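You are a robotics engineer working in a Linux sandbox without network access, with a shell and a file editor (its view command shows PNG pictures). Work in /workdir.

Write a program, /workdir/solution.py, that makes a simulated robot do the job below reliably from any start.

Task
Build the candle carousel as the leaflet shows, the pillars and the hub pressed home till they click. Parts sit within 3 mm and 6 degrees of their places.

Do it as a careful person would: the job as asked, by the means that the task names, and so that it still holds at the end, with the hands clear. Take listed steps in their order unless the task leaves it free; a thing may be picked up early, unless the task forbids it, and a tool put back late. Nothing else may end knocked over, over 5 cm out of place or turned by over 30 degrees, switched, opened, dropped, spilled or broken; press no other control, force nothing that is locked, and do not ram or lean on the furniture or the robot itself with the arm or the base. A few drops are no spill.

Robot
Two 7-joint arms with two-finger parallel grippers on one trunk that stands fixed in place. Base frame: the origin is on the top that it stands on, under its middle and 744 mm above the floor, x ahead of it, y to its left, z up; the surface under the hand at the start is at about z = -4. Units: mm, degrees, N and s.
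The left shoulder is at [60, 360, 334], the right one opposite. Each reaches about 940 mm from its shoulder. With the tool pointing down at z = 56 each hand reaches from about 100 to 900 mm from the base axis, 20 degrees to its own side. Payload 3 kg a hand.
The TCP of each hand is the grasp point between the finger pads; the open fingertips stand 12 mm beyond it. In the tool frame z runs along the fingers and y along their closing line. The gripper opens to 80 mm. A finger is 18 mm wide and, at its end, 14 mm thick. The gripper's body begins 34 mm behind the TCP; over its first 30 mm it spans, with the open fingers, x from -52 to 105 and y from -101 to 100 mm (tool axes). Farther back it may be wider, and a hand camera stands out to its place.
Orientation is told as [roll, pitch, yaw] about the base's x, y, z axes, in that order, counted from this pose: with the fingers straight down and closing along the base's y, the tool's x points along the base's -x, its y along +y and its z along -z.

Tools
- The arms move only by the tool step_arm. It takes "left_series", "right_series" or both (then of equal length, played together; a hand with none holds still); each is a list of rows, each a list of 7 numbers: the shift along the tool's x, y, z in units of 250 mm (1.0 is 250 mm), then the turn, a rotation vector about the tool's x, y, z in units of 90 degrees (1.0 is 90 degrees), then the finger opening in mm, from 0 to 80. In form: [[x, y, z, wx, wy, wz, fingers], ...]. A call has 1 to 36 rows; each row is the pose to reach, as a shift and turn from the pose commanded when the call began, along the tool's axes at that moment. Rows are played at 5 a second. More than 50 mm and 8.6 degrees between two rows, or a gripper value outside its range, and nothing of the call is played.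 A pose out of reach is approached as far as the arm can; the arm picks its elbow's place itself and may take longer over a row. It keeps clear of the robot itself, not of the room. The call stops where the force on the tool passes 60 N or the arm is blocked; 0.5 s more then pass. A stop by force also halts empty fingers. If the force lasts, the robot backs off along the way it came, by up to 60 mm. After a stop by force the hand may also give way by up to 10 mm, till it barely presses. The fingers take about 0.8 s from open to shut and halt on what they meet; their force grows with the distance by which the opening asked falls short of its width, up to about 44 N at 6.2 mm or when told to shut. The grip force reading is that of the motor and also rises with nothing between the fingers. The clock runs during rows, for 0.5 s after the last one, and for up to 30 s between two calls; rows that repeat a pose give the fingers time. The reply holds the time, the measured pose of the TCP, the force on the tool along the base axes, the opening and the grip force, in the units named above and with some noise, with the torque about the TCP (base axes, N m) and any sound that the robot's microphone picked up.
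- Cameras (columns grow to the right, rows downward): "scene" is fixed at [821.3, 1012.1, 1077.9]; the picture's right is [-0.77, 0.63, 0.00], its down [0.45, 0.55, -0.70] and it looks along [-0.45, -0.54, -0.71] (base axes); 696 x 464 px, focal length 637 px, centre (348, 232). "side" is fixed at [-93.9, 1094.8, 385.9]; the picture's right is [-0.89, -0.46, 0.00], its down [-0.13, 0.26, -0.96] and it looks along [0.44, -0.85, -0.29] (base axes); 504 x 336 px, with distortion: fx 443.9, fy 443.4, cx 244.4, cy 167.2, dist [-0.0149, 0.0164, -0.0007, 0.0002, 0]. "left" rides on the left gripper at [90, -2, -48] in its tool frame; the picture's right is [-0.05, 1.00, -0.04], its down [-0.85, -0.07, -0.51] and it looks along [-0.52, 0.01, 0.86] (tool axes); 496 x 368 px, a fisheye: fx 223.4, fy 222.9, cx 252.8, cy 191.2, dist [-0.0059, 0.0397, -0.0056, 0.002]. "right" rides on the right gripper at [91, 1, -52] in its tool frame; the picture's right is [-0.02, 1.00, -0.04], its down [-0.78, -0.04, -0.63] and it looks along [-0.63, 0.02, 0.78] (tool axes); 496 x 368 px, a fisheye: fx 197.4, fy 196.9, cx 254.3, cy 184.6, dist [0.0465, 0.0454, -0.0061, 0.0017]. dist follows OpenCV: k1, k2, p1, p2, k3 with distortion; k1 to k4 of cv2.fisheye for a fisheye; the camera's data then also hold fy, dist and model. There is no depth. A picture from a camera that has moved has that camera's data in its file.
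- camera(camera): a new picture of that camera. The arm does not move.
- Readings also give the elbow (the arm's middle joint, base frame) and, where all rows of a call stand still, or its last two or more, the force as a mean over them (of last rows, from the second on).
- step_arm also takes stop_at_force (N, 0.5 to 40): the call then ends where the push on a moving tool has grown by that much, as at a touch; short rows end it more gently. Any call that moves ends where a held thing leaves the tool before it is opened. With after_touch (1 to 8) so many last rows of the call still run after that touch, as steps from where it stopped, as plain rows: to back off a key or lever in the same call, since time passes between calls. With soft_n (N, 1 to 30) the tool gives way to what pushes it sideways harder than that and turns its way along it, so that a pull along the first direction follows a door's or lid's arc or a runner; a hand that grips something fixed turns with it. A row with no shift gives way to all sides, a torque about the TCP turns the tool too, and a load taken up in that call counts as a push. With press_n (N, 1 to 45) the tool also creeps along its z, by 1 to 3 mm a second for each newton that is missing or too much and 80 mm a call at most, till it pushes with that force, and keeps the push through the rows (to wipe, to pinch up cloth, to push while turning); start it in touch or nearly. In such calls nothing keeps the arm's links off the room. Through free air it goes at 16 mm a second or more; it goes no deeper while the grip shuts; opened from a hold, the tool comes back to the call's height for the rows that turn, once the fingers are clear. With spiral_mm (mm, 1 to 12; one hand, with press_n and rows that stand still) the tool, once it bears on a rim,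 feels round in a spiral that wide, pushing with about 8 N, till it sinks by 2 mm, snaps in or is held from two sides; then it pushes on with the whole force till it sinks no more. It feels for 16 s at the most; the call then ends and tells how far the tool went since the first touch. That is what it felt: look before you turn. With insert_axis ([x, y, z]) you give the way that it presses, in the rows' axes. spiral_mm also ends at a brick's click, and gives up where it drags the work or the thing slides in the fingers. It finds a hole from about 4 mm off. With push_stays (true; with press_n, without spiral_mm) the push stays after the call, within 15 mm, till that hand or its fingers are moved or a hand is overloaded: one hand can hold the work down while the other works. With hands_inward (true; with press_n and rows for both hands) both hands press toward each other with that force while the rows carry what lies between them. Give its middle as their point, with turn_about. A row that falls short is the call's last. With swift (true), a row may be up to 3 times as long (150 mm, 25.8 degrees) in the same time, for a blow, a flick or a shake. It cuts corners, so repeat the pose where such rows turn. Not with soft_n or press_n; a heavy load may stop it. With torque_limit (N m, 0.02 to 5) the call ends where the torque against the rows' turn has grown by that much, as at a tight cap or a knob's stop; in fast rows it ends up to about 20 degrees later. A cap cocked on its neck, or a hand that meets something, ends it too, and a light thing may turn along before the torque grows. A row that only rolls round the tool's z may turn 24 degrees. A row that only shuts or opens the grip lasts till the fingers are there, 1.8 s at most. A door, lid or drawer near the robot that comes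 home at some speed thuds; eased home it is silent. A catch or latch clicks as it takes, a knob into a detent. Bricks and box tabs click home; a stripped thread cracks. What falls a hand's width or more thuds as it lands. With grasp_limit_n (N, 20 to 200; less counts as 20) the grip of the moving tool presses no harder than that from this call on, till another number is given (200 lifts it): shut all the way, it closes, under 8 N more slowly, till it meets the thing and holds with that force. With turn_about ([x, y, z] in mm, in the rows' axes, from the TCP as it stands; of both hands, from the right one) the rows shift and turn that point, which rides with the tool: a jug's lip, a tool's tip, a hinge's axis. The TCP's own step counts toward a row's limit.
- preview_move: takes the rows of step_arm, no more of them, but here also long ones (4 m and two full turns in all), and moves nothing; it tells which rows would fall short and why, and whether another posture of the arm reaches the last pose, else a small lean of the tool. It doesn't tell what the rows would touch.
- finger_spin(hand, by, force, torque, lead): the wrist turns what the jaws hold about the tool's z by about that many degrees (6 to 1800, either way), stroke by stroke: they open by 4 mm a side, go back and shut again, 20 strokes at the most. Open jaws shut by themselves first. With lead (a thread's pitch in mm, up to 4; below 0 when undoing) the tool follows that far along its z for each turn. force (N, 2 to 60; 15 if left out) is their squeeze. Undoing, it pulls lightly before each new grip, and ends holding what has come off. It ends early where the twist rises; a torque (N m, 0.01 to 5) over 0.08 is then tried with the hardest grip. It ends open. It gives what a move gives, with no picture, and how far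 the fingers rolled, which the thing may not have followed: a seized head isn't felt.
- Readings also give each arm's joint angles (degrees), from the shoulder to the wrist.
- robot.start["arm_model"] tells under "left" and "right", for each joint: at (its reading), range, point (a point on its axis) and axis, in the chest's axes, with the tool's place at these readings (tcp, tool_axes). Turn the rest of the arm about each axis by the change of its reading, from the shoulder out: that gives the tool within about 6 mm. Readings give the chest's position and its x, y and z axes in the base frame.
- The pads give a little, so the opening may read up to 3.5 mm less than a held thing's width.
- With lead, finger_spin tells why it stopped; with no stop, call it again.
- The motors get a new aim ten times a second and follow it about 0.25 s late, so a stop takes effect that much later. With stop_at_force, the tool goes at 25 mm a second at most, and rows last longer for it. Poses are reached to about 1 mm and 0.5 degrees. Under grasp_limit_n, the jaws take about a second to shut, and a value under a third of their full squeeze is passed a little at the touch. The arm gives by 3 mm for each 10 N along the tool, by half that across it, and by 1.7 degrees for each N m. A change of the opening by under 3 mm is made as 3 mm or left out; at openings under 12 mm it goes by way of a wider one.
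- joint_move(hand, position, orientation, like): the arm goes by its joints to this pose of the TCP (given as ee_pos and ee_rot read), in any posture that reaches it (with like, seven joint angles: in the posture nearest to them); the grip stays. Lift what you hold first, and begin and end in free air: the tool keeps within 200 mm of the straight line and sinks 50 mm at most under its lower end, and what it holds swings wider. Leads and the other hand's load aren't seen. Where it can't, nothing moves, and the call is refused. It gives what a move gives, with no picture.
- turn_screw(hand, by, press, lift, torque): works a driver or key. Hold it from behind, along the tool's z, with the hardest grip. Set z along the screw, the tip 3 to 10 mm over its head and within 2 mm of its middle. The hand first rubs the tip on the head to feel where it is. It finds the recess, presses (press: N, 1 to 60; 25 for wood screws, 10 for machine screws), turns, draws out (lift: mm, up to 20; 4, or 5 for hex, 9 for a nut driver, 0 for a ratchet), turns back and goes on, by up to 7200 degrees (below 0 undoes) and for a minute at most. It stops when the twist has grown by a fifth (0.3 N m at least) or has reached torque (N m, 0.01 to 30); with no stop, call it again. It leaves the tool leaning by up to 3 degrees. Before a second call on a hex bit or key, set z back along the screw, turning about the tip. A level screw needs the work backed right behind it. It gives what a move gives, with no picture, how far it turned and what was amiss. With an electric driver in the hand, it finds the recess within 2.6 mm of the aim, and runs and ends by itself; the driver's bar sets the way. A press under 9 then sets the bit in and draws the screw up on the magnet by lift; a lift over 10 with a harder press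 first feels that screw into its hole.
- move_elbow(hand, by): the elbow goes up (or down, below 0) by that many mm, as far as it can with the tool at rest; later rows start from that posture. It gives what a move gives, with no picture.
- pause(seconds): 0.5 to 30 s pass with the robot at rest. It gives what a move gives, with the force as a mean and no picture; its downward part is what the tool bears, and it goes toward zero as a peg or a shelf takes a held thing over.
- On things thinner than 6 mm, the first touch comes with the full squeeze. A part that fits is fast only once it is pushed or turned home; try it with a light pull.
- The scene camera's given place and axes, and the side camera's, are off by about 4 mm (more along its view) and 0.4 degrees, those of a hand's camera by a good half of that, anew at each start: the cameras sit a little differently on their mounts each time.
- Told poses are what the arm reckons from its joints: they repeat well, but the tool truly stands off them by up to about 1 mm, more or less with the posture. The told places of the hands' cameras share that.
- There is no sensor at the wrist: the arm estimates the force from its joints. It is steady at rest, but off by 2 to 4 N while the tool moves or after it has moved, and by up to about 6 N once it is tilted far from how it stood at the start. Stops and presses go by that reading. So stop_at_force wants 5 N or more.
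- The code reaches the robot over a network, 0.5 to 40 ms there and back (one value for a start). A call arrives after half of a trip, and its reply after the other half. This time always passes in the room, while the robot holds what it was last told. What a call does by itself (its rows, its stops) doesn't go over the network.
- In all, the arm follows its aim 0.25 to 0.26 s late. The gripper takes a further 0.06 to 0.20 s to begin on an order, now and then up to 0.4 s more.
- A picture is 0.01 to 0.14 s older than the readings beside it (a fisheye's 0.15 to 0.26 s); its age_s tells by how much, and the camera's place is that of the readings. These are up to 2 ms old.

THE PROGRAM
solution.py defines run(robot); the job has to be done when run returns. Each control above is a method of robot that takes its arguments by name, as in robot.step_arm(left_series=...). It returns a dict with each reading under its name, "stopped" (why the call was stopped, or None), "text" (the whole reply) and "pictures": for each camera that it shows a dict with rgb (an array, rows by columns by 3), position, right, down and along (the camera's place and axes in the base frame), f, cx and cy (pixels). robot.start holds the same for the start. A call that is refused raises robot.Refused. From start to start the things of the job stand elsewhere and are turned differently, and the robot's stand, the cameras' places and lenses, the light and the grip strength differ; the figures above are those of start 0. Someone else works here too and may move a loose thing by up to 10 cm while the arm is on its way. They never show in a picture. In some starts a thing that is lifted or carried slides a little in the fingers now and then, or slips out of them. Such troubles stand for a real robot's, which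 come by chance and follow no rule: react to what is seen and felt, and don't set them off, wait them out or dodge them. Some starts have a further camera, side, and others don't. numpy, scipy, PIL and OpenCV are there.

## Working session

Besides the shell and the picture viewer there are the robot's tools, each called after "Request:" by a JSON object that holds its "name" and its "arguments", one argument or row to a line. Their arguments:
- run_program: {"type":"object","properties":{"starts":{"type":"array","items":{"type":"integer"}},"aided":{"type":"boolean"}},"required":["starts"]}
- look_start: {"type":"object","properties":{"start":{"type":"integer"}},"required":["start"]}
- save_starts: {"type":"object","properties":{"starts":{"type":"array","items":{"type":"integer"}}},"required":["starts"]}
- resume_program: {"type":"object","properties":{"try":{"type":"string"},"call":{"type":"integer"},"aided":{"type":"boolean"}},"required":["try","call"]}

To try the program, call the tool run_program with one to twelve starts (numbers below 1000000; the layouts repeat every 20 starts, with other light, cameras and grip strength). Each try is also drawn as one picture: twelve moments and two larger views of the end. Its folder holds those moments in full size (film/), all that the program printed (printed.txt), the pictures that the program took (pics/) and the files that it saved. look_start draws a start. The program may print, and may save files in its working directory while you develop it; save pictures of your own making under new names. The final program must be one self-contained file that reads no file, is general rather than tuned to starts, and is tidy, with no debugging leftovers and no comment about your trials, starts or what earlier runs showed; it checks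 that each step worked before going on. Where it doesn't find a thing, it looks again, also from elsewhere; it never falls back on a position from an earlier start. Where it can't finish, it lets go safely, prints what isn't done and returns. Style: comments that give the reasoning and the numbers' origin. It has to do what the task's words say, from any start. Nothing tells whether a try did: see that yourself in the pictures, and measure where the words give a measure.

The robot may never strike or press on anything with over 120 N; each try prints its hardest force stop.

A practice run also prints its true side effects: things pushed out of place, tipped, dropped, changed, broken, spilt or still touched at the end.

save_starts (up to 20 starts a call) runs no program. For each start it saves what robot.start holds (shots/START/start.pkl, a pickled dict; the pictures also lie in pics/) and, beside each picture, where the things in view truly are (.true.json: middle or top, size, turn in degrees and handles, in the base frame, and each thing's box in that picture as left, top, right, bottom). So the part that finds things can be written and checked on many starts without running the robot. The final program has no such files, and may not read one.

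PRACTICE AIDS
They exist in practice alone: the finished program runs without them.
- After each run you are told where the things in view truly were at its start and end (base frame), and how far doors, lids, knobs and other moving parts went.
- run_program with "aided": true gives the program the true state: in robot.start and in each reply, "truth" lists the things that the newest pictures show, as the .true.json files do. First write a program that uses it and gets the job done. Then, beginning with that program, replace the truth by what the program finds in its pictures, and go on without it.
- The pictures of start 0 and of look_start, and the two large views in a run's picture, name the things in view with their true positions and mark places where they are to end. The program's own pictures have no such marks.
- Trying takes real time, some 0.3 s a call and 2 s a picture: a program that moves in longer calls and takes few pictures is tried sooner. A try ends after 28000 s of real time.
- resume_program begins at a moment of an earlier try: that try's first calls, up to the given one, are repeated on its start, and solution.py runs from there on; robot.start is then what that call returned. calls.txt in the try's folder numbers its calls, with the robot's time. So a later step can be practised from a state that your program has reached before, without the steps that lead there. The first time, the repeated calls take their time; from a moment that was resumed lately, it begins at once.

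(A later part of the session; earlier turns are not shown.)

View /workdir/v/b109.png

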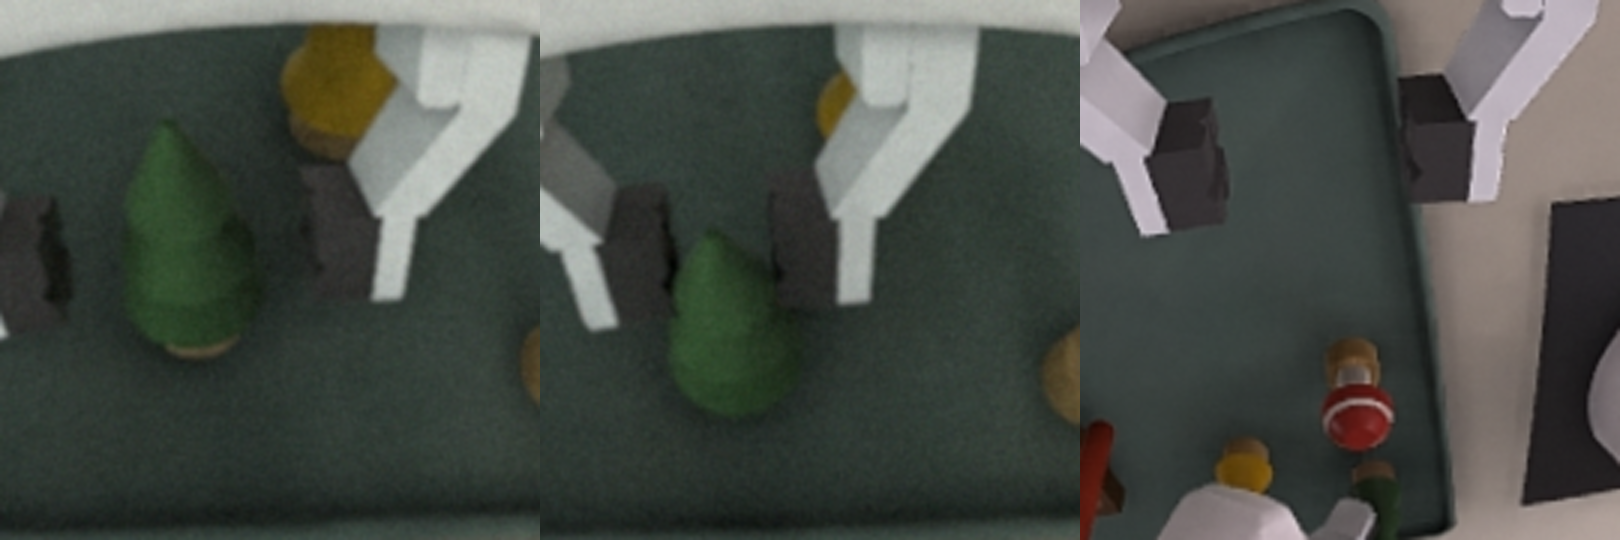

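```bash
cd /workdir && ls runs/056_start30239 runs/051_start74 runs/059_start96365; cat > dev/x_tree2.py <<'E'
def real_run(robot):
    b=Builder(robot); w=b.world; th=w.the('tree')
    seats=next(filter(None,map(b.open_seats,STEPS))); m=b.next_pick(seats); st=m.pick; arm=b.arm=st.arm
    arm.other.park(); arm.grip(40); arm.travel(st.posture); views=[arm.look()]; b.sight(th,views)
    az=bearing(st.grasp[:3,1])-90; tilt=np.degrees(np.arcsin(st.tool[2,0]))
    for z,lim in ((33.5,20),(33.5,20),(31,20),(29,20),(27,20),(33.5,20),(18,20),(15,20),(49,20),(46,20),(29,30),(27,30),(29,200),(33.5,20)):
        g=grasp_of(m.grip._replace(point=(0,0,z)),w.scale,az,tilt)
        arm.line(th.pose@g,40); views=views[:1]+[arm.look()]; b.sight(th,views); arm.settle(th.pose@g); T=arm.pose; F=arm.force
        arm.opening=0; r=arm.line(arm.pose,dwell=1,grasp_limit_n=lim); ws=[arm.width,r[arm.name+'_gripper_force'],(arm.pose-T)[:3,3].round(1),(arm.force-F).round(1)]
        arm.line(shifted(arm.pose,UP*5),50); ws.append(arm.width)
        r=arm.call('pause',seconds=3); ws+=[arm.width,r[arm.name+'_gripper_force']]; arm.look(); D('!!',z,round(tilt),lim,ws,TR(th))
        if abs(arm.width-ws[0])<0.7: arm.feel(T)
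        arm.grip(40)
E
python3 dev/build.py resume=063_start164102:261 extra=dev/x_tree2.py
```

```text
runs/051_start74:
calls.txt
film.png
printed.txt
snaps.pkl
solution.py

runs/056_start30239:
calls.txt
film.png
printed.txt
snaps.pkl
solution.py

runs/059_start96365:
calls.txt
film.png
printed.txt
snaps.pkl
solution.py
2648 lines
```

Request:
{"name": "resume_program", "arguments": {
  "try": "063_start164102",
  "call": 261,
  "aided": true
}}

```text
start 164102: the program ran to its end; ended at 395 s after 32 calls; force stops 0; side effects: the hand isn't clear of cc fir; picture: runs/064_start164102/film.png
truly, at the start (base frame, mm): carousel base middle [368.0, 30.0, 20.0], turned -81.0 degrees; spindle middle [478.0, 236.0, 106.0], turned -87.0 degrees; carousel disc middle [292.0, 244.0, 19.0], turned -8.0 degrees; fir tree middle [250.0, 397.0, 33.0], turned -27.0 degrees; toadstool middle [241.0, 318.0, 26.0], turned 119.0 degrees; wooden bell middle [299.0, 367.0, 27.0], turned 170.0 degrees; three-armed crown middle [471.0, -229.0, 25.0], turned -90.0 degrees; vane middle [290.0, -355.0, 27.0], turned -90.0 degrees; vane middle [338.0, -354.0, 27.0], turned -90.0 degrees; vane middle [386.0, -354.0, 27.0], turned -90.0 degrees; vane middle [433.0, -354.0, 27.0], turned -90.0 degrees; vane middle [481.0, -354.0, 27.0], turned -90.0 degrees; vane middle [529.0, -353.0, 27.0], turned -90.0 degrees; small red candle middle [383.0, 371.0, 38.0], turned -171.0 degrees; small red candle middle [361.0, 337.0, 38.0], turned 164.0 degrees; small red candle middle [388.0, 280.0, 38.0], turned 102.0 degrees
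truly, at the end (base frame, mm): carousel base middle [368.0, 30.0, 20.0], turned -81.0 degrees; spindle middle [367.0, 29.0, 122.0], turned -120.0 degrees; carousel disc middle [368.0, 29.0, 64.0], turned 150.0 degrees; fir tree middle [238.0, 396.0, 33.0], turned -34.0 degrees; toadstool middle [241.0, 318.0, 26.0], turned 119.0 degrees; wooden bell middle [299.0, 367.0, 27.0], turned 170.0 degrees; three-armed crown middle [471.0, -229.0, 25.0], turned -90.0 degrees; vane middle [290.0, -355.0, 27.0], turned -90.0 degrees; vane middle [338.0, -354.0, 27.0], turned -90.0 degrees; vane middle [386.0, -354.0, 27.0], turned -90.0 degrees; vane middle [433.0, -354.0, 27.0], turned -90.0 degrees; vane middle [481.0, -354.0, 27.0], turned -90.0 degrees; vane middle [529.0, -353.0, 27.0], turned -90.0 degrees; small red candle middle [383.0, 371.0, 38.0], turned -171.0 degrees; small red candle middle [361.0, 337.0, 38.0], turned 164.0 degrees; small red candle middle [388.0, 280.0, 38.0], turned 102.0 degrees
```

```bash
cd /workdir && cut -c1-260 runs/064_start164102/printed.txt | head -40; python3 dev/calls.py 064_start164102 left 5 33 | cut -c1-130
```

```text
[267 365s]   sight tree agr 0.94 n 44 d [ 0.5 -1.  -0.2] rot [ 0. -0.  0.]  | true mid-mine [-0.1  0.2 -0.1] foot 3.0 tilt 0 yaw -27.0
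[270 369s]   sight tree agr 0.95 n 133 d [-0.   0.1 -0.1] rot [-0.  0. -0.]  | true mid-mine [-0.1  0.1 -0. ] foot 3.0 tilt 0 yaw -27.0
[276 378s] !! 33.5 30 20 [21.1, 17.4, array([0.3, 0.1, 0.5]), array([-0.9, -0.3,  4.2]), 18.5, 18.5, 17.3] | true mid-mine [-5.1 -0.9 -0. ] foot 3.0 tilt 0 yaw -34.0
[280 381s]   sight tree agr 0.63 n 124 d [-0.1  0.3 -5.4] rot [ 0.  -0.4  0. ]  | true mid-mine [-5.8 -1.2  5.3] foot 3.0 tilt 0 yaw -33.0
[289 392s] !! 33.5 30 20 [22.3, 17.6, array([-0.1,  0.2,  0.1]), array([-1.5,  0.3,  4.1]), 19.2, 19.2, 17.4] | true mid-mine [-11.8  -1.2   5.3] foot 3.0 tilt 0 yaw -33.0
[293 395s]   sight tree agr 0.45 n 131 d [ 0.5 -0.3  0.2] rot [ 0. -0.  0.]  | true mid-mine [-11.8  -1.2   5.3] foot 3.0 tilt 0 yaw -34.0
Traceback (most recent call last):
  File "solution.py", line 2628, in run
    try: real_run(REC); D('RETURNED')
         ~~~~~~~~^^^^^
  File "solution.py", line 2642, in real_run
    arm.line(th.pose@g,40); views=views[:1]+[arm.look()]; b.sight(th,views); arm.settle(th.pose@g); T=arm.pose; F=arm.force
                                                          ~~~~~~~^^^^^^^^^^
  File "solution.py", line 2528, in <lambda>
    old=getattr(cls,name); setattr(cls,name,lambda s,*a,**k:f(old,s,*a,**k))
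                                                            ~^^^^^^^^^^^^^^
  File "solution.py", line 2545, in _
    try: S=old(s,thing,views,*a,**k); return S
           ~~~^^^^^^^^^^^^^^^^^^^^^^
  File "solution.py", line 2196, in sight
    raise Failed(f"the {thing.kind} does not show where it should be")
<run_path>.Failed: the tree does not show where it should be

                                                                                                                                                                                                                                                                    
```

```bash
cd /workdir && cat > dev/t110.py <<'E'
"opening at which studded pads meet a turned part, over the grip's height and side offset"
import numpy as np,cv2
P={'tree':[(11,0),(11,13.7),(13.9,13.701),(7,29),(11.4,29.001),(5.7,44.5),(7.9,44.501),(1.3,62),(0,62.01)],
'bell':[(11,0),(11,13.5),(14.1,13.501),(10.2,25),(9.4,34),(8.4,38.5),(5,45),(2.8,45.01),(2.8,50),(0,50.01)]}
x,z=np.meshgrid(np.arange(-8.5,8.6,.125),np.arange(-5.9,11.2,.125)); x=x.ravel(); z=z.ravel()
dep=np.where((abs(x)>=2.5)&((z<=1.1)|(z>=5.1)),0,1.5)
def W(kind,h,s,tilt,sc=.957):
    r,hh=np.array(P[kind]).T*sc; t=np.radians(tilt)
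    H=h*sc+x*np.sin(t)-z*np.cos(t); U=s+x*np.cos(t)+z*np.sin(t)
    q=np.interp(H,hh,r)**2-U*U
    return 2*np.max(np.where(q>0,np.sqrt(abs(q))-dep,0))
if __name__=='__main__':
    for tilt in (10,20,30,42):
        print('tilt',tilt,'  h:',' '.join('%4d'%h for h in range(12,45,1)))
        for s in (-4,-3,-2,-1,0,1,2,3,4): print('   s %3d    '%s,' '.join('%4.1f'%W('tree',h,s,tilt) for h in range(12,45,1)))
E
python3 dev/t110.py
```

```text
tilt 10   h:   12   13   14   15   16   17   18   19   20   21   22   23   24   25   26   27   28   29   30   31   32   33   34   35   36   37   38   39   40   41   42   43   44
   s  -4     26.6 26.6 26.6 25.9 25.1 24.2 26.3 26.6 26.6 26.6 26.6 26.6 26.6 26.3 25.4 24.6 23.7 22.9 22.0 21.1 20.3 20.5 21.8 21.8 21.8 21.8 21.8 21.8 21.8 21.1 20.4 19.7 19.0
   s  -3     26.6 26.6 26.6 26.1 25.2 24.3 25.9 26.6 26.5 26.5 26.5 26.5 26.4 26.2 25.3 24.4 23.6 22.7 21.8 21.0 20.2 19.6 21.8 21.8 21.8 21.7 21.7 21.6 21.6 20.9 20.2 19.5 18.8
   s  -2     26.6 26.6 26.6 26.0 25.2 24.3 25.3 26.4 26.3 26.3 26.3 26.3 26.1 26.0 25.7 24.9 24.0 23.1 22.2 21.3 20.4 19.6 21.6 21.6 21.5 21.4 21.4 21.3 21.3 21.1 20.4 19.7 19.0
   s  -1     26.4 26.4 26.4 25.9 25.2 24.3 24.6 26.1 26.1 26.2 26.2 26.2 26.3 26.3 26.1 25.2 24.3 23.4 22.6 21.7 20.8 20.0 21.2 21.2 21.3 21.3 21.4 21.5 21.5 21.5 20.8 20.1 19.4
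   s   0     26.2 26.1 26.1 26.1 25.6 24.7 23.8 25.6 26.4 26.4 26.5 26.4 26.5 26.5 26.2 25.4 24.5 23.6 22.8 21.9 21.0 20.2 20.7 21.6 21.6 21.6 21.7 21.7 21.8 21.7 21.0 20.3 19.6
   s   1     26.3 26.4 26.3 26.4 25.9 25.0 24.1 25.0 26.5 26.6 26.6 26.6 26.6 26.6 26.4 25.5 24.7 23.8 22.9 22.1 21.2 20.3 19.9 21.8 21.8 21.8 21.8 21.8 21.8 21.8 21.1 20.4 19.7
   s   2     26.5 26.6 26.5 26.5 26.0 25.2 24.3 24.2 26.6 26.6 26.6 26.6 26.6 26.6 26.5 25.7 24.8 24.0 23.1 22.2 21.4 20.5 19.6 21.8 21.8 21.8 21.8 21.8 21.8 21.8 21.3 20.6 19.9
   s   3     26.6 26.6 26.6 26.6 26.2 25.3 24.5 23.6 26.6 26.6 26.6 26.6 26.6 26.6 26.6 25.9 25.0 24.1 23.3 22.4 21.5 20.7 19.8 21.8 21.8 21.8 21.8 21.8 21.8 21.8 21.4 20.7 20.0
   s   4     26.6 26.6 26.6 26.6 26.3 25.5 24.6 23.7 26.6 26.6 26.6 26.6 26.6 26.6 26.6 26.0 25.1 24.3 23.4 22.5 21.7 20.8 19.9 21.8 21.8 21.8 21.8 21.8 21.8 21.8 21.5 20.8 20.1
tilt 20   h:   12   13   14   15   16   17   18   19   20   21   22   23   24   25   26   27   28   29   30   31   32   33   34   35   36   37   38   39   40   41   42   43   44
   s  -4     26.6 26.6 26.4 25.5 24.7 26.2 26.6 26.6 26.5 26.4 26.4 26.3 26.0 25.9 25.7 24.8 23.9 23.0 22.1 21.2 21.0 21.8 21.8 21.7 21.7 21.6 21.5 21.3 21.0 21.1 20.3 19.6 18.9
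   s  -3     26.6 26.6 26.5 25.6 24.8 25.7 26.5 26.4 26.3 26.2 26.1 26.1 26.2 26.3 26.0 25.1 24.3 23.4 22.5 21.6 20.8 21.6 21.6 21.5 21.4 21.2 21.2 21.3 21.5 21.5 20.7 20.0 19.3
   s  -2     26.6 26.6 26.5 25.6 25.1 25.1 26.2 26.1 26.1 26.2 26.3 26.4 26.5 26.5 26.3 25.5 24.6 23.7 22.8 22.0 21.1 21.3 21.3 21.1 21.3 21.5 21.6 21.7 21.7 21.7 21.0 20.3 19.6
   s  -1     26.5 26.4 26.3 25.8 25.6 24.8 25.8 25.6 26.4 26.5 26.5 26.5 26.6 26.6 26.5 25.8 24.9 24.1 23.2 22.3 21.4 20.7 20.7 21.5 21.6 21.7 21.8 21.8 21.8 21.8 21.3 20.6 19.9
   s   0     26.2 26.1 26.1 26.2 26.0 25.2 25.2 25.0 26.6 26.6 26.6 26.6 26.6 26.6 26.6 26.1 25.3 24.4 23.5 22.6 21.8 20.9 20.0 21.7 21.8 21.8 21.8 21.8 21.8 21.8 21.6 20.8 20.1
   s   1     26.2 26.3 26.4 26.5 26.4 25.5 24.6 24.2 26.6 26.6 26.6 26.6 26.6 26.6 26.6 26.4 25.6 24.7 23.8 23.0 22.1 21.2 20.3 21.8 21.8 21.8 21.8 21.8 21.8 21.8 21.8 21.1 20.4
   s   2     26.5 26.5 26.5 26.6 26.5 25.8 24.9 24.1 26.6 26.6 26.6 26.6 26.6 26.6 26.6 26.6 25.9 25.0 24.2 23.3 22.4 21.5 20.7 21.7 21.8 21.8 21.8 21.8 21.8 21.8 21.8 21.4 20.7
   s   3     26.6 26.6 26.6 26.6 26.6 26.2 25.3 24.4 26.4 26.6 26.6 26.6 26.6 26.6 26.6 26.6 26.2 25.3 24.4 23.6 22.7 21.8 21.0 21.4 21.8 21.8 21.8 21.8 21.8 21.8 21.8 21.6 20.9
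   s   4     26.6 26.6 26.6 26.6 26.6 26.4 25.6 24.7 26.1 26.6 26.6 26.6 26.6 26.6 26.6 26.6 26.3 25.4 24.6 23.7 22.8 22.0 21.1 20.9 21.8 21.8 21.8 21.8 21.8 21.8 21.8 21.8 21.1
tilt 30   h:   12   13   14   15   16   17   18   19   20   21   22   23   24   25   26   27   28   29   30   31   32   33   34   35   36   37   38   39   40   41   42   43   44
   s  -4     26.6 26.6 26.0 25.3 26.1 26.5 26.4 26.3 26.1 26.0 26.2 26.3 26.5 26.5 26.2 25.5 24.6 23.7 22.8 21.9 21.7 21.7 21.5 21.3 21.1 21.2 21.5 21.6 21.7 21.5 20.9 20.2 19.4
   s  -3     26.6 26.6 26.1 25.2 25.7 26.3 26.2 26.0 26.1 26.3 26.5 26.5 26.6 26.6 26.5 26.0 25.1 24.2 23.3 22.4 21.6 21.4 21.1 21.1 21.4 21.6 21.7 21.8 21.8 21.7 21.3 20.6 19.9
   s  -2     26.6 26.6 26.0 25.2 25.5 25.9 25.7 25.4 26.4 26.5 26.6 26.6 26.6 26.6 26.6 26.3 25.7 24.8 23.9 23.0 22.1 21.2 20.5 21.5 21.7 21.8 21.8 21.8 21.8 21.8 21.6 21.0 20.3
   s  -1     26.5 26.4 25.9 25.8 26.0 25.4 25.2 24.8 26.6 26.6 26.6 26.6 26.6 26.6 26.6 26.5 26.1 25.3 24.4 23.5 22.6 21.7 20.8 21.8 21.8 21.8 21.8 21.8 21.8 21.8 21.8 21.4 20.7
   s   0     26.3 26.1 26.0 26.2 26.3 25.8 24.9 24.0 26.6 26.6 26.6 26.6 26.6 26.6 26.6 26.6 26.4 25.6 24.8 23.9 23.0 22.2 21.3 21.8 21.8 21.8 21.8 21.8 21.8 21.8 21.8 21.7 21.2
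   s   1     25.9 26.2 26.3 26.5 26.5 26.2 25.4 24.5 26.5 26.6 26.6 26.6 26.6 26.6 26.6 26.6 26.6 25.9 25.0 24.1 23.3 22.4 21.5 21.7 21.8 21.8 21.8 21.8 21.8 21.8 21.8 21.8 21.4
   s   2     26.3 26.4 26.5 26.6 26.6 26.5 25.9 25.1 26.3 26.6 26.6 26.6 26.6 26.6 26.6 26.6 26.6 25.9 25.0 24.2 23.3 22.4 21.6 21.3 21.8 21.8 21.8 21.8 21.8 21.8 21.8 21.8 21.5
   s   3     26.5 26.6 26.6 26.6 26.6 26.6 26.3 25.6 25.9 26.5 26.6 26.6 26.6 26.6 26.6 26.6 26.5 25.8 24.9 24.1 23.2 22.3 21.5 20.8 21.5 21.8 21.8 21.8 21.8 21.8 21.8 21.7 21.3
   s   4     26.6 26.6 26.6 26.6 26.6 26.6 26.5 26.1 25.4 26.3 26.6 26.6 26.6 26.5 26.5 26.4 26.2 25.5 24.7 23.8 22.9 22.0 21.4 20.7 21.1 21.7 21.8 21.8 21.8 21.8 21.6 21.4 21.0
tilt 42   h:   12   13   14   15   16   17   18   19   20   21   22   23   24   25   26   27   28   29   30   31   32   33   34   35   36   37   38   39   40   41   42   43   44
   s  -4     26.5 26.3 25.8 26.2 26.4 26.2 25.9 25.4 26.3 26.5 26.5 26.6 26.6 26.6 26.6 26.4 26.0 25.3 24.4 23.5 22.7 21.8 20.9 21.3 21.6 21.8 21.8 21.8 21.8 21.8 21.7 21.3 20.7
   s  -3     26.6 26.4 25.6 25.7 26.1 25.8 25.3 24.7 26.5 26.6 26.6 26.6 26.6 26.6 26.6 26.5 26.4 25.7 24.8 23.9 23.1 22.2 21.3 21.6 21.8 21.8 21.8 21.8 21.8 21.8 21.8 21.6 21.2
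   s  -2     26.6 26.4 25.5 25.1 25.7 25.4 24.7 23.8 26.6 26.6 26.6 26.6 26.6 26.6 26.6 26.6 26.6 25.9 25.0 24.2 23.3 22.4 21.6 21.8 21.8 21.8 21.8 21.8 21.8 21.8 21.8 21.8 21.4
   s  -1     26.5 26.2 25.4 25.7 26.1 25.9 25.4 24.7 26.6 26.6 26.6 26.6 26.6 26.6 26.6 26.6 26.6 26.0 25.1 24.2 23.4 22.5 21.7 21.8 21.8 21.8 21.8 21.8 21.8 21.8 21.8 21.8 21.5
   s   0     26.3 25.9 25.8 26.2 26.4 26.3 25.9 25.4 26.5 26.6 26.6 26.6 26.6 26.6 26.6 26.5 26.5 25.9 25.0 24.1 23.3 22.4 21.5 21.6 21.8 21.8 21.8 21.8 21.8 21.8 21.8 21.8 21.4
   s   1     25.9 25.8 26.2 26.4 26.6 26.5 26.3 25.9 26.2 26.5 26.6 26.6 26.6 26.6 26.6 26.5 26.3 25.6 24.7 23.9 23.0 22.1 21.2 21.3 21.6 21.8 21.8 21.8 21.8 21.8 21.7 21.6 21.1
   s   2     25.9 26.3 26.5 26.6 26.6 26.6 26.5 26.3 25.9 26.3 26.5 26.6 26.6 26.6 26.5 26.2 26.0 25.2 24.3 23.4 22.5 21.8 21.5 21.1 21.3 21.7 21.8 21.8 21.8 21.7 21.5 21.2 20.6
   s   3     26.3 26.5 26.6 26.6 26.6 26.6 26.6 26.5 26.3 26.0 26.3 26.6 26.6 26.5 26.2 25.9 25.4 24.6 23.7 22.8 21.9 21.8 21.8 21.5 21.1 21.4 21.7 21.8 21.7 21.5 21.1 20.6 19.9
   s   4     26.5 26.6 26.6 26.6 26.6 26.6 26.6 26.6 26.5 26.0 25.9 26.4 26.4 26.2 25.8 25.3 24.7 23.9 22.9 22.0 21.8 21.8 21.8 21.7 21.4 20.9 21.4 21.6 21.4 21.0 20.5 19.8 19.0
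```

```bash
cd /workdir && cat > dev/x_tree2.py <<'E'
def real_run(robot):
    b=Builder(robot); w=b.world; th=w.the('tree')
    seats=next(filter(None,map(b.open_seats,STEPS))); m=b.plan(b.arms,[th],seats); st=m.pick; arm=b.arm=st.arm
    arm.other.park(); arm.grip(40); arm.travel(st.posture); views=[arm.look()]; b.sight(th,views)
    az=bearing(st.grasp[:3,1])-90; tilt0=np.degrees(np.arcsin(st.tool[2,0])); home=th.pose
    def true(): return [t for t in REC.truth if t['name']=='fir tree'][0]
    for z,lim,tilt in TRIALS:
        tilt=tilt or tilt0
        g=grasp_of(m.grip._replace(point=(0,0,z)),w.scale,az,tilt)
        arm.line(th.pose@g,40); arm.settle(th.pose@g); T=arm.pose; F=arm.force
        arm.opening=0; r=arm.line(arm.pose,dwell=1,grasp_limit_n=lim); ws=[arm.width,r[arm.name+'_gripper_force'],(arm.force-F).round(1)]
        arm.line(shifted(arm.pose,UP*5),50); ws.append(arm.width)
        r=arm.call('pause',seconds=3); ws+=[arm.width]; arm.look(); D('!!',z,round(tilt),lim,ws,TR(th))
        if true()['foot_top_z'][0]>home[2,3]+1.5:
            arm.line(shifted(home@g,UP*5),30); arm.feel(home@g)
        arm.grip(40); arm.look()
        if true()['tilt']>10: return
        th.pose=pose((*true()['centre'][:2],home[2,3]),home[:3,:3])
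E
(cat dev/x_tree2.py; echo "TRIALS=[(z,l,t) for z,l,t in ((37,20,0),(35.5,20,0),(22,20,0),(19,20,0),(24,20,0),(49,20,0),(52,20,0),(37,200,0),(22,200,0),(31,20,0),(33.5,20,25),(33.5,20,36),(33.5,20,0))]") > /tmp/x.py; python3 dev/build.py resume=063_start164102:261 extra=/tmp/x.py
```

```text
2654 lines
```

Request:
{"name": "resume_program", "arguments": {
  "try": "063_start164102",
  "call": 261,
  "aided": true
}}

```text
start 164102: the program ran to its end; ended at 550 s after 185 calls; force stops 0; side effects: the hand isn't clear of cc fir; picture: runs/065_start164102/film.png
truly, at the start (base frame, mm): carousel base middle [368.0, 30.0, 20.0], turned -81.0 degrees; spindle middle [478.0, 236.0, 106.0], turned -87.0 degrees; carousel disc middle [292.0, 244.0, 19.0], turned -8.0 degrees; fir tree middle [250.0, 397.0, 33.0], turned -27.0 degrees; toadstool middle [241.0, 318.0, 26.0], turned 119.0 degrees; wooden bell middle [299.0, 367.0, 27.0], turned 170.0 degrees; three-armed crown middle [471.0, -229.0, 25.0], turned -90.0 degrees; vane middle [290.0, -355.0, 27.0], turned -90.0 degrees; vane middle [338.0, -354.0, 27.0], turned -90.0 degrees; vane middle [386.0, -354.0, 27.0], turned -90.0 degrees; vane middle [433.0, -354.0, 27.0], turned -90.0 degrees; vane middle [481.0, -354.0, 27.0], turned -90.0 degrees; vane middle [529.0, -353.0, 27.0], turned -90.0 degrees; small red candle middle [383.0, 371.0, 38.0], turned -171.0 degrees; small red candle middle [361.0, 337.0, 38.0], turned 164.0 degrees; small red candle middle [388.0, 280.0, 38.0], turned 102.0 degrees
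truly, at the end (base frame, mm): carousel base middle [368.0, 30.0, 20.0], turned -81.0 degrees; spindle middle [367.0, 29.0, 122.0], turned -120.0 degrees; carousel disc middle [368.0, 29.0, 64.0], turned 150.0 degrees; fir tree middle [250.0, 398.0, 33.0], turned -39.0 degrees; toadstool middle [241.0, 318.0, 26.0], turned 119.0 degrees; wooden bell middle [298.0, 367.0, 27.0], turned 170.0 degrees; three-armed crown middle [471.0, -229.0, 25.0], turned -90.0 degrees; vane middle [290.0, -355.0, 27.0], turned -90.0 degrees; vane middle [338.0, -354.0, 27.0], turned -90.0 degrees; vane middle [386.0, -354.0, 27.0], turned -90.0 degrees; vane middle [433.0, -354.0, 27.0], turned -90.0 degrees; vane middle [481.0, -354.0, 27.0], turned -90.0 degrees; vane middle [529.0, -353.0, 27.0], turned -90.0 degrees; pillar middle [471.0, 436.0, 91.0], turned 97.0 degrees; pillar middle [473.0, 387.0, 91.0], turned -87.0 degrees; pillar middle [491.0, 312.0, 89.0], turned 157.0 degrees
```

```bash
cd /workdir && grep -v feel runs/065_start164102/printed.txt | cut -c1-220 | head -40
```

```text
[267 362s]   sight tree agr 0.93 n 43 d [ 0.4 -0.5 -0.2] rot [ 0. -0.  0.]  | true mid-mine [ 0.1 -0.2 -0.1] foot 3.0 tilt 0 yaw -27.0
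[277 375s] !! 37 30 20 [19.7, 17.4, array([-1.5, -1.5,  2.6]), 16.8, 16.8] | true mid-mine [-6.9 -0.2 -0.1] foot 3.0 tilt 0 yaw -33.0
[290 388s] !! 35.5 30 20 [20.6, 16.9, array([-0.1,  0. ,  0.6]), 20.4, 20.4] | true mid-mine [ 0.  -1.   3.9] foot 7.0 tilt 1 yaw -37.0
[292 390s] >> step_arm stopped in row 1 (left hand): the force on the tool changed by as much as was asked; the commanded pose now lies on the row's line, as far along as the tool got []
[303 403s] !! 22 30 20 [24.0, 17.6, array([0. , 0.1, 0.1]), 24.0, 24.0] | true mid-mine [ 0.  -0.   3.9] foot 8.0 tilt 0 yaw -38.0
[305 405s] >> step_arm stopped in row 2 (left hand): the force on the tool changed by as much as was asked; the commanded pose now lies on the row's line, as far along as the tool got []
[316 417s] !! 19 30 20 [24.0, 17.4, array([-0.1,  0.1,  0.1]), 24.0, 24.0] | true mid-mine [ 0.  -0.   4.9] foot 8.0 tilt 0 yaw -38.0
[331 431s] !! 24 30 20 [23.8, 16.0, array([0.4, 0.2, 0.6]), 23.8, 23.8] | true mid-mine [ 0.  -0.   4.9] foot 8.0 tilt 0 yaw -39.0
[346 447s] !! 49 30 20 [16.1, 15.9, array([ 1.3,  0.5, -0.2]), 16.1, 16.1] | true mid-mine [ 0.  -1.   4.9] foot 8.0 tilt 0 yaw -39.0
[348 449s] >> step_arm stopped in row 2 (left hand): the force on the tool changed by as much as was asked; the commanded pose now lies on the row's line, as far along as the tool got []
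[362 464s] !! 52 30 20 [14.9, 16.4, array([-0.5,  0.6,  0.5]), 14.9, 14.9] | true mid-mine [ 0.  -0.   4.9] foot 8.0 tilt 0 yaw -39.0
[364 466s] >> step_arm stopped in row 2 (left hand): the force on the tool changed by as much as was asked; the commanded pose now lies on the row's line, as far along as the tool got []
[378 479s] !! 37 30 200 [17.0, 58.5, array([ 0.8,  2.8, 10.1]), 14.9, 13.9] | true mid-mine [-8.  -0.  -0.1] foot 3.0 tilt 0 yaw -39.0
[389 491s] !! 22 30 200 [23.5, 58.8, array([0.6, 0. , 0.6]), 23.5, 23.5] | true mid-mine [ 0.  -0.   4.9] foot 8.0 tilt 0 yaw -39.0
[401 504s] !! 31 30 20 [22.6, 16.8, array([ 0.7, -0.7, -0.1]), 22.6, 22.6] | true mid-mine [ 0.  -0.   4.9] foot 9.0 tilt 0 yaw -39.0
[416 520s] !! 33.5 25 20 [21.4, 15.9, array([ 0.6,  0.8, -0.5]), 21.4, 21.4] | true mid-mine [ 0.  -0.   3.9] foot 8.0 tilt 1 yaw -40.0
[418 522s] >> step_arm stopped in row 2 (left hand): the force on the tool changed by as much as was asked; the commanded pose now lies on the row's line, as far along as the tool got []
[429 533s] !! 33.5 36 20 [21.8, 16.9, array([ 0. ,  0. , -0.1]), 21.8, 21.6] | true mid-mine [ 0.  -0.   4.9] foot 8.0 tilt 0 yaw -40.0
[441 546s] !! 33.5 30 20 [21.6, 16.5, array([0., 0., 0.]), 21.6, 21.6] | true mid-mine [ 0.  -0.   4.9] foot 8.0 tilt 0 yaw -39.0
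[446 550s] RETURNED
                                                                                                                                                                                                                            
```

```bash
cd /workdir && for f in $(grep -l -E "!! (33.5|31|20) (15|25) " runs/0[0-5]*/printed.txt); do echo $f; grep "!!" $f | cut -c1-230; done
```

```text
runs/034_start7/printed.txt
[335 437s] !! 33.5 15 200 [16.8, 62.8, 16.0, 15.6, 15.6] | true mid-mine [-1.2  4.3 -1.4] foot 4.0 tilt 0 yaw 93.0
runs/035_start7/printed.txt
[331 433s] !! 33.5 15 20 [21.1, 16.8, array([ 0.1, -0.2, -0.1]), array([-0.2, -0.2, -0.2]), 21.1, 21.1, 16.8] | true mid-mine [-0.2  0.2  0.3] foot 6.0 tilt 0 yaw 80.0
[345 447s] !! 31 15 20 [21.8, 16.9, array([-0.2,  0. , -0.3]), array([-0.1,  0. ,  0.3]), 21.8, 21.8, 17.8] | true mid-mine [1.2 0.  1. ] foot 7.0 tilt 0 yaw 80.0
[358 460s] !! 35.5 15 20 [19.9, 17.9, array([0., 0., 0.]), array([-0.1, -0.3, -0.1]), 19.9, 19.9, 18.2] | true mid-mine [ 1.6 -0.7 -0.2] foot 7.0 tilt 0 yaw 80.0
[372 474s] !! 33.5 25 20 [20.7, 17.6, array([0.2, 0.1, 0.5]), array([-0.2, -0.8,  2.6]), 20.3, 20.3, 16.9] | true mid-mine [ 0.1  0.8 -0.1] foot 5.0 tilt 0 yaw 86.0
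[386 489s] !! 47 15 20 [16.0, 16.6, array([0.1, 0.1, 0.1]), array([-0.2, -0.7,  0.8]), 16.0, 16.0, 16.3] | true mid-mine [-0.5  0.2  0.6] foot 6.0 tilt 0 yaw 92.0
[398 502s] !! 49 15 20 [15.2, 15.8, array([ 0. ,  0. , -0.2]), array([ 0.1, -0.1,  0.2]), 15.2, 15.2, 16.4] | true mid-mine [0.1 0.1 1.6] foot 7.0 tilt 0 yaw 92.0
[410 515s] !! 20 15 20 [23.4, 17.3, array([ 0. , -0.2,  0.1]), array([-0.6,  1.2,  0.5]), 23.4, 23.4, 17.9] | true mid-mine [ 0.4 -0.1 -1.4] foot 4.0 tilt 0 yaw 92.0
```

```bash
cd /workdir && for r in 051_start75 059_start218407 059_start4071 060_start318617 061_start630849; do echo == $r; grep -E "PICK disc|width|PLACE disc|disc (left|slid)|>>|search disc" runs/$r/printed.txt | awk '/PICK disc/{p=1} p' | head -14 | cut -c1-170; done; ls runs/*/log.pkl
```

```text
== 051_start75
[127 195s] PICK disc right [269. 118.  32.] yaw 62 tilt 0 cost 0.0 q [ 66.  21.  -0. 133.   0.  26.   4.] cpu 43
[139 212s]   search disc {} [('[262.1 185.6  -3.2] lean 0.2 yaw 145.9', 0.93)] 0.4s
[139 212s] PICK disc right [262. 186.  31.] yaw 44 tilt 0 cost 0.2 q [ 70.  28.   0. 120.   0.  31.  26.] cpu 44
[152 227s]   width 16.7 exp 16.9
[152 227s] PLACE disc right [342. -66.  65.] yaw -66 tilt -0 cost 0.9 q [ 63.   8. -15. 155.   6.  18. 108.] cpu 45
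[153 228s] >> step_arm stopped in row 2 (right hand): the held thing left the tool; the commanded pose is now the measured one []
[154 229s] !! disc: the disc left the fingers
[160 236s]   search disc {} [('[260.8 186.   -2.8] lean 0.1 yaw 150.8', 0.98)] 0.3s
[160 236s] PICK disc right [261. 186.  31.] yaw 43 tilt 0 cost 0.2 q [ 70.  28.  -0. 120.   0.  32.  27.] cpu 47
[174 251s]   width 16.2 exp 16.9
[174 251s] PLACE disc right [342. -66.  67.] yaw 168 tilt -0 cost 1.0 q [  46.    7.   -0.  155.    0.   18. -122.] cpu 47
[191 269s] PICK disc right [342. -66.  61.] yaw 72 tilt 71 cost 1.2 q [ 55.  40.  -0. 104. -16. 105. -10.] cpu 48
[207 287s]   width 16.2 exp 16.9
[207 287s] PLACE disc right [ 386. -125.   72.] yaw 72 tilt 71 cost 4.7 q [ 49.  20.   0. 109. -24. 119. -20.] cpu 49
== 059_start218407
[101 152s] PICK disc right [225. 180.  37.] yaw 114 tilt -0 cost 0.3 q [ 73.  26.   0. 124.   0.  31. -41.] cpu 32
[116 171s]   width 16.0 exp 16.1
[116 171s] PLACE disc right [ 371. -135.   70.] yaw 27 tilt -0 cost 0.1 q [ 35.   4.   0. 159.  -1.  17.  10.] cpu 33
[117 172s] >> step_arm stopped in row 2 (right hand): the held thing left the tool; the commanded pose is now the measured one []
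[118 173s] !! Setback with the disc: the disc left the fingers
[128 189s]   search disc {} [('[224.5 181.5   4.4] lean 0.2 yaw -118.2', 0.98)] 0.4s
[128 189s] PICK disc right [225. 181.  37.] yaw 68 tilt 0 cost 0.0 q [ 73.  26.   0. 124.   0.  30.   5.] cpu 34
[143 206s]   width 15.6 exp 16.1
[143 206s] PLACE disc right [352. -15.  69.] yaw 106 tilt -0 cost 0.7 q [ 50.  12.  -0. 146.   1.  22. -57.] cpu 35
[144 208s] >> step_arm stopped in row 5 (right hand): the held thing left the tool; the commanded pose is now the measured one []
[145 209s] !! Setback with the disc: the disc left the fingers
[155 222s]   search disc {} [('[227.  179.1   4.6] lean 0.2 yaw -127.7', 0.98)] 0.3s
[155 222s] PICK disc right [227. 179.  37.] yaw 40 tilt 0 cost 0.3 q [ 73.  26.   0. 124.   0.  30.  32.] cpu 36
[171 242s]   width 15.0 exp 16.1
== 059_start4071
[101 150s] PICK disc right [238. 236.  35.] yaw 125 tilt -10 cost 0.5 q [ 72.  32.   1. 115.  16.  28. -66.] cpu 36
[116 167s] !! Setback with the disc: the disc slid in the fingers
[118 168s] PLACE disc right [296. -64.  68.] yaw 111 tilt -10 cost 0.5 q [ 63.   4.  -8. 160.  41.  13. -95.] cpu 37
[134 184s] >> step_arm stopped in row 2 (right hand): the force on the tool changed by as much as was asked; the commanded pose now lies on the row's line, as far along a
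[139 187s] PICK disc right [296. -61.  62.] yaw -26 tilt 71 cost 1.1 q [ 28.  25.   0. 133.  50.  84.  17.] cpu 38
[155 204s]   width 15.6 exp 15.9
[155 204s] PLACE disc right [293.   6.  73.] yaw -26 tilt 71 cost 10.6 q [ 34.   7.  -0. 131.  55.  94.  35.] cpu 38
[202 267s]   width 17.2 exp 18.7
[239 313s]   width 21.6 exp 21.4
[273 359s]   width 25.0 exp 26.2
[313 413s]   width 21.3 exp 21.4
[351 451s]   width 13.0 exp 13.1
[387 492s]   width 13.0 exp 13.1
[428 537s]   width 13.0 exp 13.1
== 060_start318617
[103 151s] PICK disc right [276. 235.  33.] yaw 85 tilt -0 cost 2.5 q [ 70.  35.   0. 109.   0.  37. -15.] cpu 33
[119 169s]   width 14.8 exp 16.1
[119 169s] PLACE disc right [334.  83.  65.] yaw 83 tilt 0 cost 0.2 q [ 58.  20.  -0. 133.   0.  27. -25.] cpu 33
[120 171s] >> step_arm stopped in row 2 (right hand): the held thing left the tool; the commanded pose is now the measured one []
[121 172s] !! Setback with the disc: the disc left the fingers
[129 182s]   search disc {} [('[274.7 233.5  -1.6] lean 0.1 yaw -29.7', 0.99)] 0.3s
[129 182s] PICK disc right [275. 233.  30.] yaw 84 tilt 0 cost 2.2 q [ 70.  35.   0. 109.   0.  37. -14.] cpu 34
[140 194s]   width 14.8 exp 16.1
[140 194s] PLACE disc right [333.  82.  63.] yaw 83 tilt 0 cost 0.2 q [ 58.  20.  -0. 133.   1.  27. -25.] cpu 35
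[156 210s] >> step_arm stopped in row 2 (right hand): the force on the tool changed by as much as was asked; the commanded pose now lies on the row's line, as far along a
[160 214s] PICK disc right [334.  81.  58.] yaw 157 tilt 71 cost 1.8 q [ 79.  32.  -1. 121. -71.  77. -27.] cpu 39
[176 231s]   width 16.0 exp 16.1
[176 231s] PLACE disc right [367.  21.  70.] yaw 95 tilt 71 cost 22.2 q [ 66.  32.  -0.  92. -32. 120. -28.] cpu 40
[224 295s]   width 17.1 exp 18.9
== 061_start630849
[100 149s] PICK disc right [285. 207.  28.] yaw 74 tilt -0 cost 0.0 q [ 68.  32.   0. 114.   0.  34.  -6.] cpu 33
[112 165s]   width 14.7 exp 15.7
[112 165s] PLACE disc right [279. -10.  60.] yaw 96 tilt 0 cost 0.3 q [ 58.   9.   0. 153.  -1.  18. -37.] cpu 33
[114 168s] >> joint_move stopped (right hand): the held thing left the tool; the commanded pose is now the measured one ['heard: thud']
[115 169s] !! Setback with the disc: the disc left the fingers
[121 177s]   search disc {} [('[300.8 124.3  -0.6] lean 1.3 yaw -68.1', 0.67)] 1.6s
[121 177s]   search disc {'fallen': True} [('[300.8 125.2   1.5] lean 12.7 yaw -67.3', 0.99)] 1.1s
[123 186s] PICK disc left [301. 118.  32.] yaw -80 tilt 12 cost 0.2 q [ 43.   3.   3. 160. -20.  27. -15.] cpu 38
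[139 202s]   width 15.3 exp 15.7
[139 202s] PLACE disc left [280.  -9.  60.] yaw -72 tilt -0 cost 0.1 q [ 59.  11.  -0. 151.   1.  19. -14.] cpu 38
[140 204s] >> step_arm stopped in row 3 (left hand): the held thing left the tool; the commanded pose is now the measured one []
[141 205s] !! Setback with the disc: the disc left the fingers
[147 212s]   search disc {} [('[302.4 118.3  -1.3] lean 1.5 yaw -48.7', 0.75)] 1.6s
[147 212s]   search disc {'fallen': True} [('[302.2 119.    0.8] lean 11.7 yaw -47.2', 0.98)] 1.1s
runs/004_start9/log.pkl
runs/005_start4/log.pkl
runs/006_start0/log.pkl
runs/006_start1/log.pkl
runs/006_start12/log.pkl
runs/006_start19/log.pkl
runs/006_start2/log.pkl
runs/006_start3/log.pkl
runs/006_start5/log.pkl
runs/006_start6/log.pkl
runs/006_start7/log.pkl
runs/006_start8/log.pkl
runs/006_start9/log.pkl
runs/007_start0/log.pkl
runs/008_start0/log.pkl
runs/009_start0/log.pkl
runs/009_start2/log.pkl
runs/009_start3/log.pkl
runs/009_start4/log.pkl
runs/010_start0/log.pkl
runs/011_start0/log.pkl
runs/011_start2/log.pkl
runs/011_start3/log.pkl
runs/011_start4/log.pkl
runs/012_start2/log.pkl
runs/013_start2/log.pkl
runs/014_start2/log.pkl
runs/015_start2/log.pkl
runs/016_start2/log.pkl
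runs/017_start2/log.pkl
runs/018_start2/log.pkl
runs/019_start0/log.pkl
runs/019_start5/log.pkl
runs/020_start5/log.pkl
runs/021_start6/log.pkl
runs/021_start7/log.pkl
runs/022_start5/log.pkl
runs/023_start5/log.pkl
runs/024_start5/log.pkl
runs/025_start5/log.pkl
runs/026_start14/log.pkl
runs/026_start19/log.pkl
runs/026_start6/log.pkl
runs/026_start7/log.pkl
runs/027_start0/log.pkl
runs/028_start19/log.pkl
runs/029_start6/log.pkl
runs/030_start6/log.pkl
runs/031_start6/log.pkl
runs/032_start6/log.pkl
runs/033_start7/log.pkl
runs/034_start7/log.pkl
runs/035_start7/log.pkl
runs/036_start25/log.pkl
runs/036_start7/log.pkl
runs/039_start21/log.pkl
runs/040_start21/log.pkl
runs/041_start21/log.pkl
runs/042_start36/log.pkl
runs/043_start21/log.pkl
runs/043_start22/log.pkl
runs/043_start23/log.pkl
runs/043_start24/log.pkl
runs/043_start30/log.pkl
runs/043_start36/log.pkl
runs/044_start49/log.pkl
runs/045_start49/log.pkl
runs/046_start39/log.pkl
runs/049_start60/log.pkl
runs/050_start65/log.pkl
runs/052_start82/log.pkl
runs/053_start82/log.pkl
runs/056_start4071/log.pkl
runs/057_start4071/log.pkl
runs/058_start4071/log.pkl
runs/063_start164102/log.pkl
runs/064_start164102/log.pkl
runs/065_start164102/log.pkl
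```

```bash
cd /workdir && cat > dev/t111.py <<'E'
"widths and first shifts in the fingers by kind and grip"
import glob,re,numpy as np,collections
A=collections.defaultdict(list)
for d in sorted(glob.glob('/workdir/runs/05[14569]_*')+glob.glob('/workdir/runs/06[013]_*')):
    ls=open(d+'/printed.txt').read().split('\n')
    for i,l in enumerate(ls):
        if ' PICK ' in l:
            nxt=[]
            for m in ls[i+1:]:
                if 'PICK' in m: break
                nxt.append(m)
            k=l.split()[3]; t=float(re.search(r'tilt (\S+)',l)[1]); k+=' side'*(k=='disc' and t>60)
            w=[re.search(r'width (\S+) exp (\S+)',m) for m in nxt if '  width' in m]
            h=[np.array(re.search(r'tcp \[(.*?)\]',m)[1].split(),float) for m in nxt if '  held ' in m or '!! side' in m]
            if w: A[k].append((float(w[0][1])-float(w[0][2]),np.linalg.norm(sum(h)) if h else np.nan,any('left the f' in m for m in nxt),d[14:]))
for k,v in A.items():
    a=np.array([x[:3] for x in v],float)
    print(k.ljust(10),len(v),'dw',np.percentile(a[:,0],[2,10,50,90]).round(1),'shift',np.nanpercentile(a[:,1],[50,90,97,100]).round(1),'n>2.5',(a[:,1]>2.5).sum(),'lost at dw',a[a[:,2]>0,0].round(1))
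print(collections.Counter(x[3] for v in A.values() for x in v if x[1]>2.5 or x[2]))
print([(k,x[3],round(x[1],1)) for k,v in A.items() for x in v if x[1]>2.5 and k.startswith(('disc','spin'))])
E
python3 dev/t111.py
```

```text
spindle    85 dw [-1.1 -0.2 -0.1  0. ] shift [0.4 0.7 1.  1. ] n>2.5 0 lost at dw []
disc       90 dw [-1.3 -1.2 -0.4  0.1] shift [0.5 0.8 4.8 9. ] n>2.5 4 lost at dw [-0.2 -0.1 -0.5 -1.3 -1.  -0.4]
disc side  84 dw [-1.3 -1.1 -0.6  0. ] shift [0.5 1.1 1.4 1.8] n>2.5 0 lost at dw []
bell       89 dw [-2.2 -2.1 -1.9 -1.6] shift [ 0.6  2.1  6.8 32.9] n>2.5 7 lost at dw []
toadstool  84 dw [-1.9 -1.8 -1.6 -1.3] shift [0.5 0.9 1.1 2.4] n>2.5 0 lost at dw []
tree       97 dw [-2.  -0.8 -0.3  0.2] shift [0.5 1.4 2.6 5.6] n>2.5 4 lost at dw []
candle     250 dw [-0.9 -0.3 -0.2  0. ] shift [ 0.5  0.9  1.1 13. ] n>2.5 3 lost at dw []
pillar     255 dw [-0.1  0.7  1.   1.3] shift [ 0.4  0.8  1.1 17.6] n>2.5 2 lost at dw [1.]
crown      84 dw [-3.  -2.8 -1.9 -1. ] shift [0.5 1.1 2.6 6.8] n>2.5 3 lost at dw [-2.7]
hub        84 dw [-1.7 -1.6 -1.1 -0.6] shift [0.5 1.1 1.3 9. ] n>2.5 1 lost at dw [-0.8]
vane       498 dw [-1.3 -1.3 -1.  -0.8] shift [0.6 1.2 3.5 7.6] n>2.5 21 lost at dw []
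Counter({'059_start218407': 4, '060_start318617': 3, '060_start652491': 3, '056_start20218': 3, '059_start74323': 3, '051_start75': 2, '054_start86': 2, '055_start107': 2, '061_start630849': 2, '060_start429638': 2, '051_start83': 2, '054_start89': 2, '055_start101': 2, '056_start5092': 2, '059_start329428': 1, '051_start72': 1, '051_start77': 1, '054_start84': 1, '055_start98': 1, '060_start985554': 1, '061_start307786': 1, '051_start74': 1, '056_start30239': 1, '059_start4071': 1, '051_start76': 1, '051_start78': 1, '051_start80': 1, '054_start94': 1, '055_start104': 1, '055_start96': 1, '056_start10197': 1, '061_start418807': 1, '061_start963912': 1, '061_start974723': 1})
[('disc', '054_start86', np.float64(5.7)), ('disc', '055_start107', np.float64(9.0)), ('disc', '059_start329428', np.float64(7.1)), ('disc', '060_start318617', np.float64(3.8))]
```

```bash
cd /workdir && sed -n 80,120p dev/kinsim.py; nproc; sed -e 's/^w=b.world;/G["RACK_TOP"]=16; w=b.world;/' -e 's/range(0,360,15)/range(0,360,30)/' -e 's/,(240,340))/,(195,350))/' dev/t109.py > dev/t112.py && python3 dev/t112.py | tail -36 | cut -c1-100
```

```text
    REC.q={a.name:a.joints for a in B.arms}; REC.T={a.name:a.pose for a in B.arms}; REC.w={a.name:a.width for a in B.arms}; REC.shut={}
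    if seed>=20:
        figs=[w.the(k) for k in SPOTS]; ps=[t.pose for t in figs]
        for t,i in zip(figs,rng.permutation(3)): t.pose=ps[i]
        for t in figs+w.all('hub')+w.all('disc'):
            for _ in range(20):
                T=shifted(t.pose,(*rng.uniform(-10,10,2),0))
                if t.shape.distance(apply(inverse(T),w.obstacles([t,w.the('tray')])[:,:3])).min()>14: t.pose=T; break
        for k in ('base','disc','hub'): w.the(k).pose=w.the(k).pose@upright((0,0,0),rng.uniform(0,360))
        M=upright((*rng.uniform(-15,15,2),0),rng.uniform(-1.5,1.5))
        for t in w.things: t.pose=M@t.pose
    KIND=DROP=None
    if MODE not in ('','v'):
        KIND=str(rng.choice(['spindle','disc',*SPOTS,'candle','pillar','crown','hub','vane'] if MODE=='drop' else list(SPOTS) if MODE=='fig' else [MODE])); DROP=[KIND,rng.integers(COUNTS[KIND])]
        for step in STEPS:
            if any(p[0]==KIND for p in step): break
            for seat in B.open_seats(step):
                t=next(t for t in w.all(seat.kind) if not t.seat); t.attach(seat.owner,seat); t.pose=seat.pose
    LOG.clear(); COST=[]; t0=time.process_time(); res='ok'
    try: B.build(); B.park()
    except Done: pass
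    except Failed as e: res='FAILED'
    except Exception: res='CRASH '+traceback.format_exc()[-600:]
    ok+=res=='ok'; u=[l for i,l in enumerate(LOG) if l not in LOG[:i]]
    if res!='ok' or len(LOG)>bool(KIND)*2 or V: builtins.print(seed,res,f'{time.process_time()-t0:.0f}s',len(LOG),u[:5],max(COST,default=''),flush=True)
builtins.print('ok',ok)
2
(224, 342) axis -172 15.8 ('left', array([-0.6 ,  0.04, -0.8 ]), 22) 0.4s
(224, 342) axis -142 9.5 ('left', array([-0.43, -0.41, -0.8 ]), 22) 0.3s
(224, 342) axis -112 11.7 ('left', array([-0.34, -0.5 , -0.8 ]), 22) 0.3s
(224, 342) axis -82 72.9 ('left', array([-0.27,  0.61, -0.74]), 15) 1.2s
(224, 342) axis -52 70.6 ('left', array([-0.33,  0.58, -0.74]), 15) 1.4s
(224, 342) axis -22 52.3 ('left', array([-0.46,  0.2 , -0.87]), 14) 1.3s
(224, 342) axis 8 51.5 ('left', array([-0.5 ,  0.05, -0.87]), 15) 1.6s
(224, 342) axis 38 55.9 ('left', array([-0.46, -0.2 , -0.87]), 15) 1.8s
(224, 342) axis 68 71.6 ('left', array([-0.33, -0.58, -0.74]), 15) 1.0s
(224, 342) axis 98 inf None 1.0s
(224, 342) axis 128 52.1 ('left', array([-0.46,  0.2 , -0.87]), 31) 1.6s
(224, 342) axis 158 9.5 ('left', array([-0.5 ,  0.34, -0.8 ]), 22) 0.4s
(210, 360) axis -172 inf None 1.3s
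(210, 360) axis -142 9.8 ('left', array([-0.43, -0.41, -0.8 ]), 22) 0.3s
(210, 360) axis -112 13.3 ('left', array([-0.34, -0.5 , -0.8 ]), 22) 0.3s
(210, 360) axis -82 inf None 0.5s
(210, 360) axis -52 71.4 ('left', array([-0.39,  0.54, -0.74]), 14) 0.9s
(210, 360) axis -22 72.2 ('left', array([-0.65,  0.14, -0.74]), 15) 1.1s
(210, 360) axis 8 71.6 ('left', array([-0.67, -0.  , -0.74]), 15) 1.0s
(210, 360) axis 38 73.0 ('left', array([-0.39, -0.54, -0.74]), 15) 1.4s
(210, 360) axis 68 71.8 ('left', array([-0.33, -0.58, -0.74]), 15) 1.0s
(210, 360) axis 98 inf None 0.7s
(210, 360) axis 128 inf None 1.4s
(210, 360) axis 158 7.5 ('left', array([-0.5 ,  0.34, -0.8 ]), 22) 0.3s
(195, 350) axis -172 7.6 ('left', array([-0.6 ,  0.04, -0.8 ]), 22) 0.3s
(195, 350) axis -142 8.4 ('left', array([-0.54, -0.27, -0.8 ]), 22) 0.3s
(195, 350) axis -112 inf None 0.7s
(195, 350) axis -82 inf None 0.4s
(195, 350) axis -52 71.5 ('left', array([-0.5 ,  0.45, -0.74]), 15) 0.8s
(195, 350) axis -22 71.8 ('left', array([-0.54,  0.39, -0.74]), 15) 0.8s
(195, 350) axis 8 76.5 ('left', array([-0.67, -0.  , -0.74]), 15) 0.8s
(195, 350) axis 38 70.9 ('left', array([-0.58, -0.33, -0.74]), 15) 0.8s
(195, 350) axis 68 75.6 ('left', array([-0.39, -0.54, -0.74]), 15) 0.6s
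(195, 350) axis 98 inf None 0.7s
(195, 350) axis 128 inf None 1.2s
(195, 350) axis 158 8.0 ('left', array([-0.5 ,  0.34, -0.8 ]), 22) 0.3s
```

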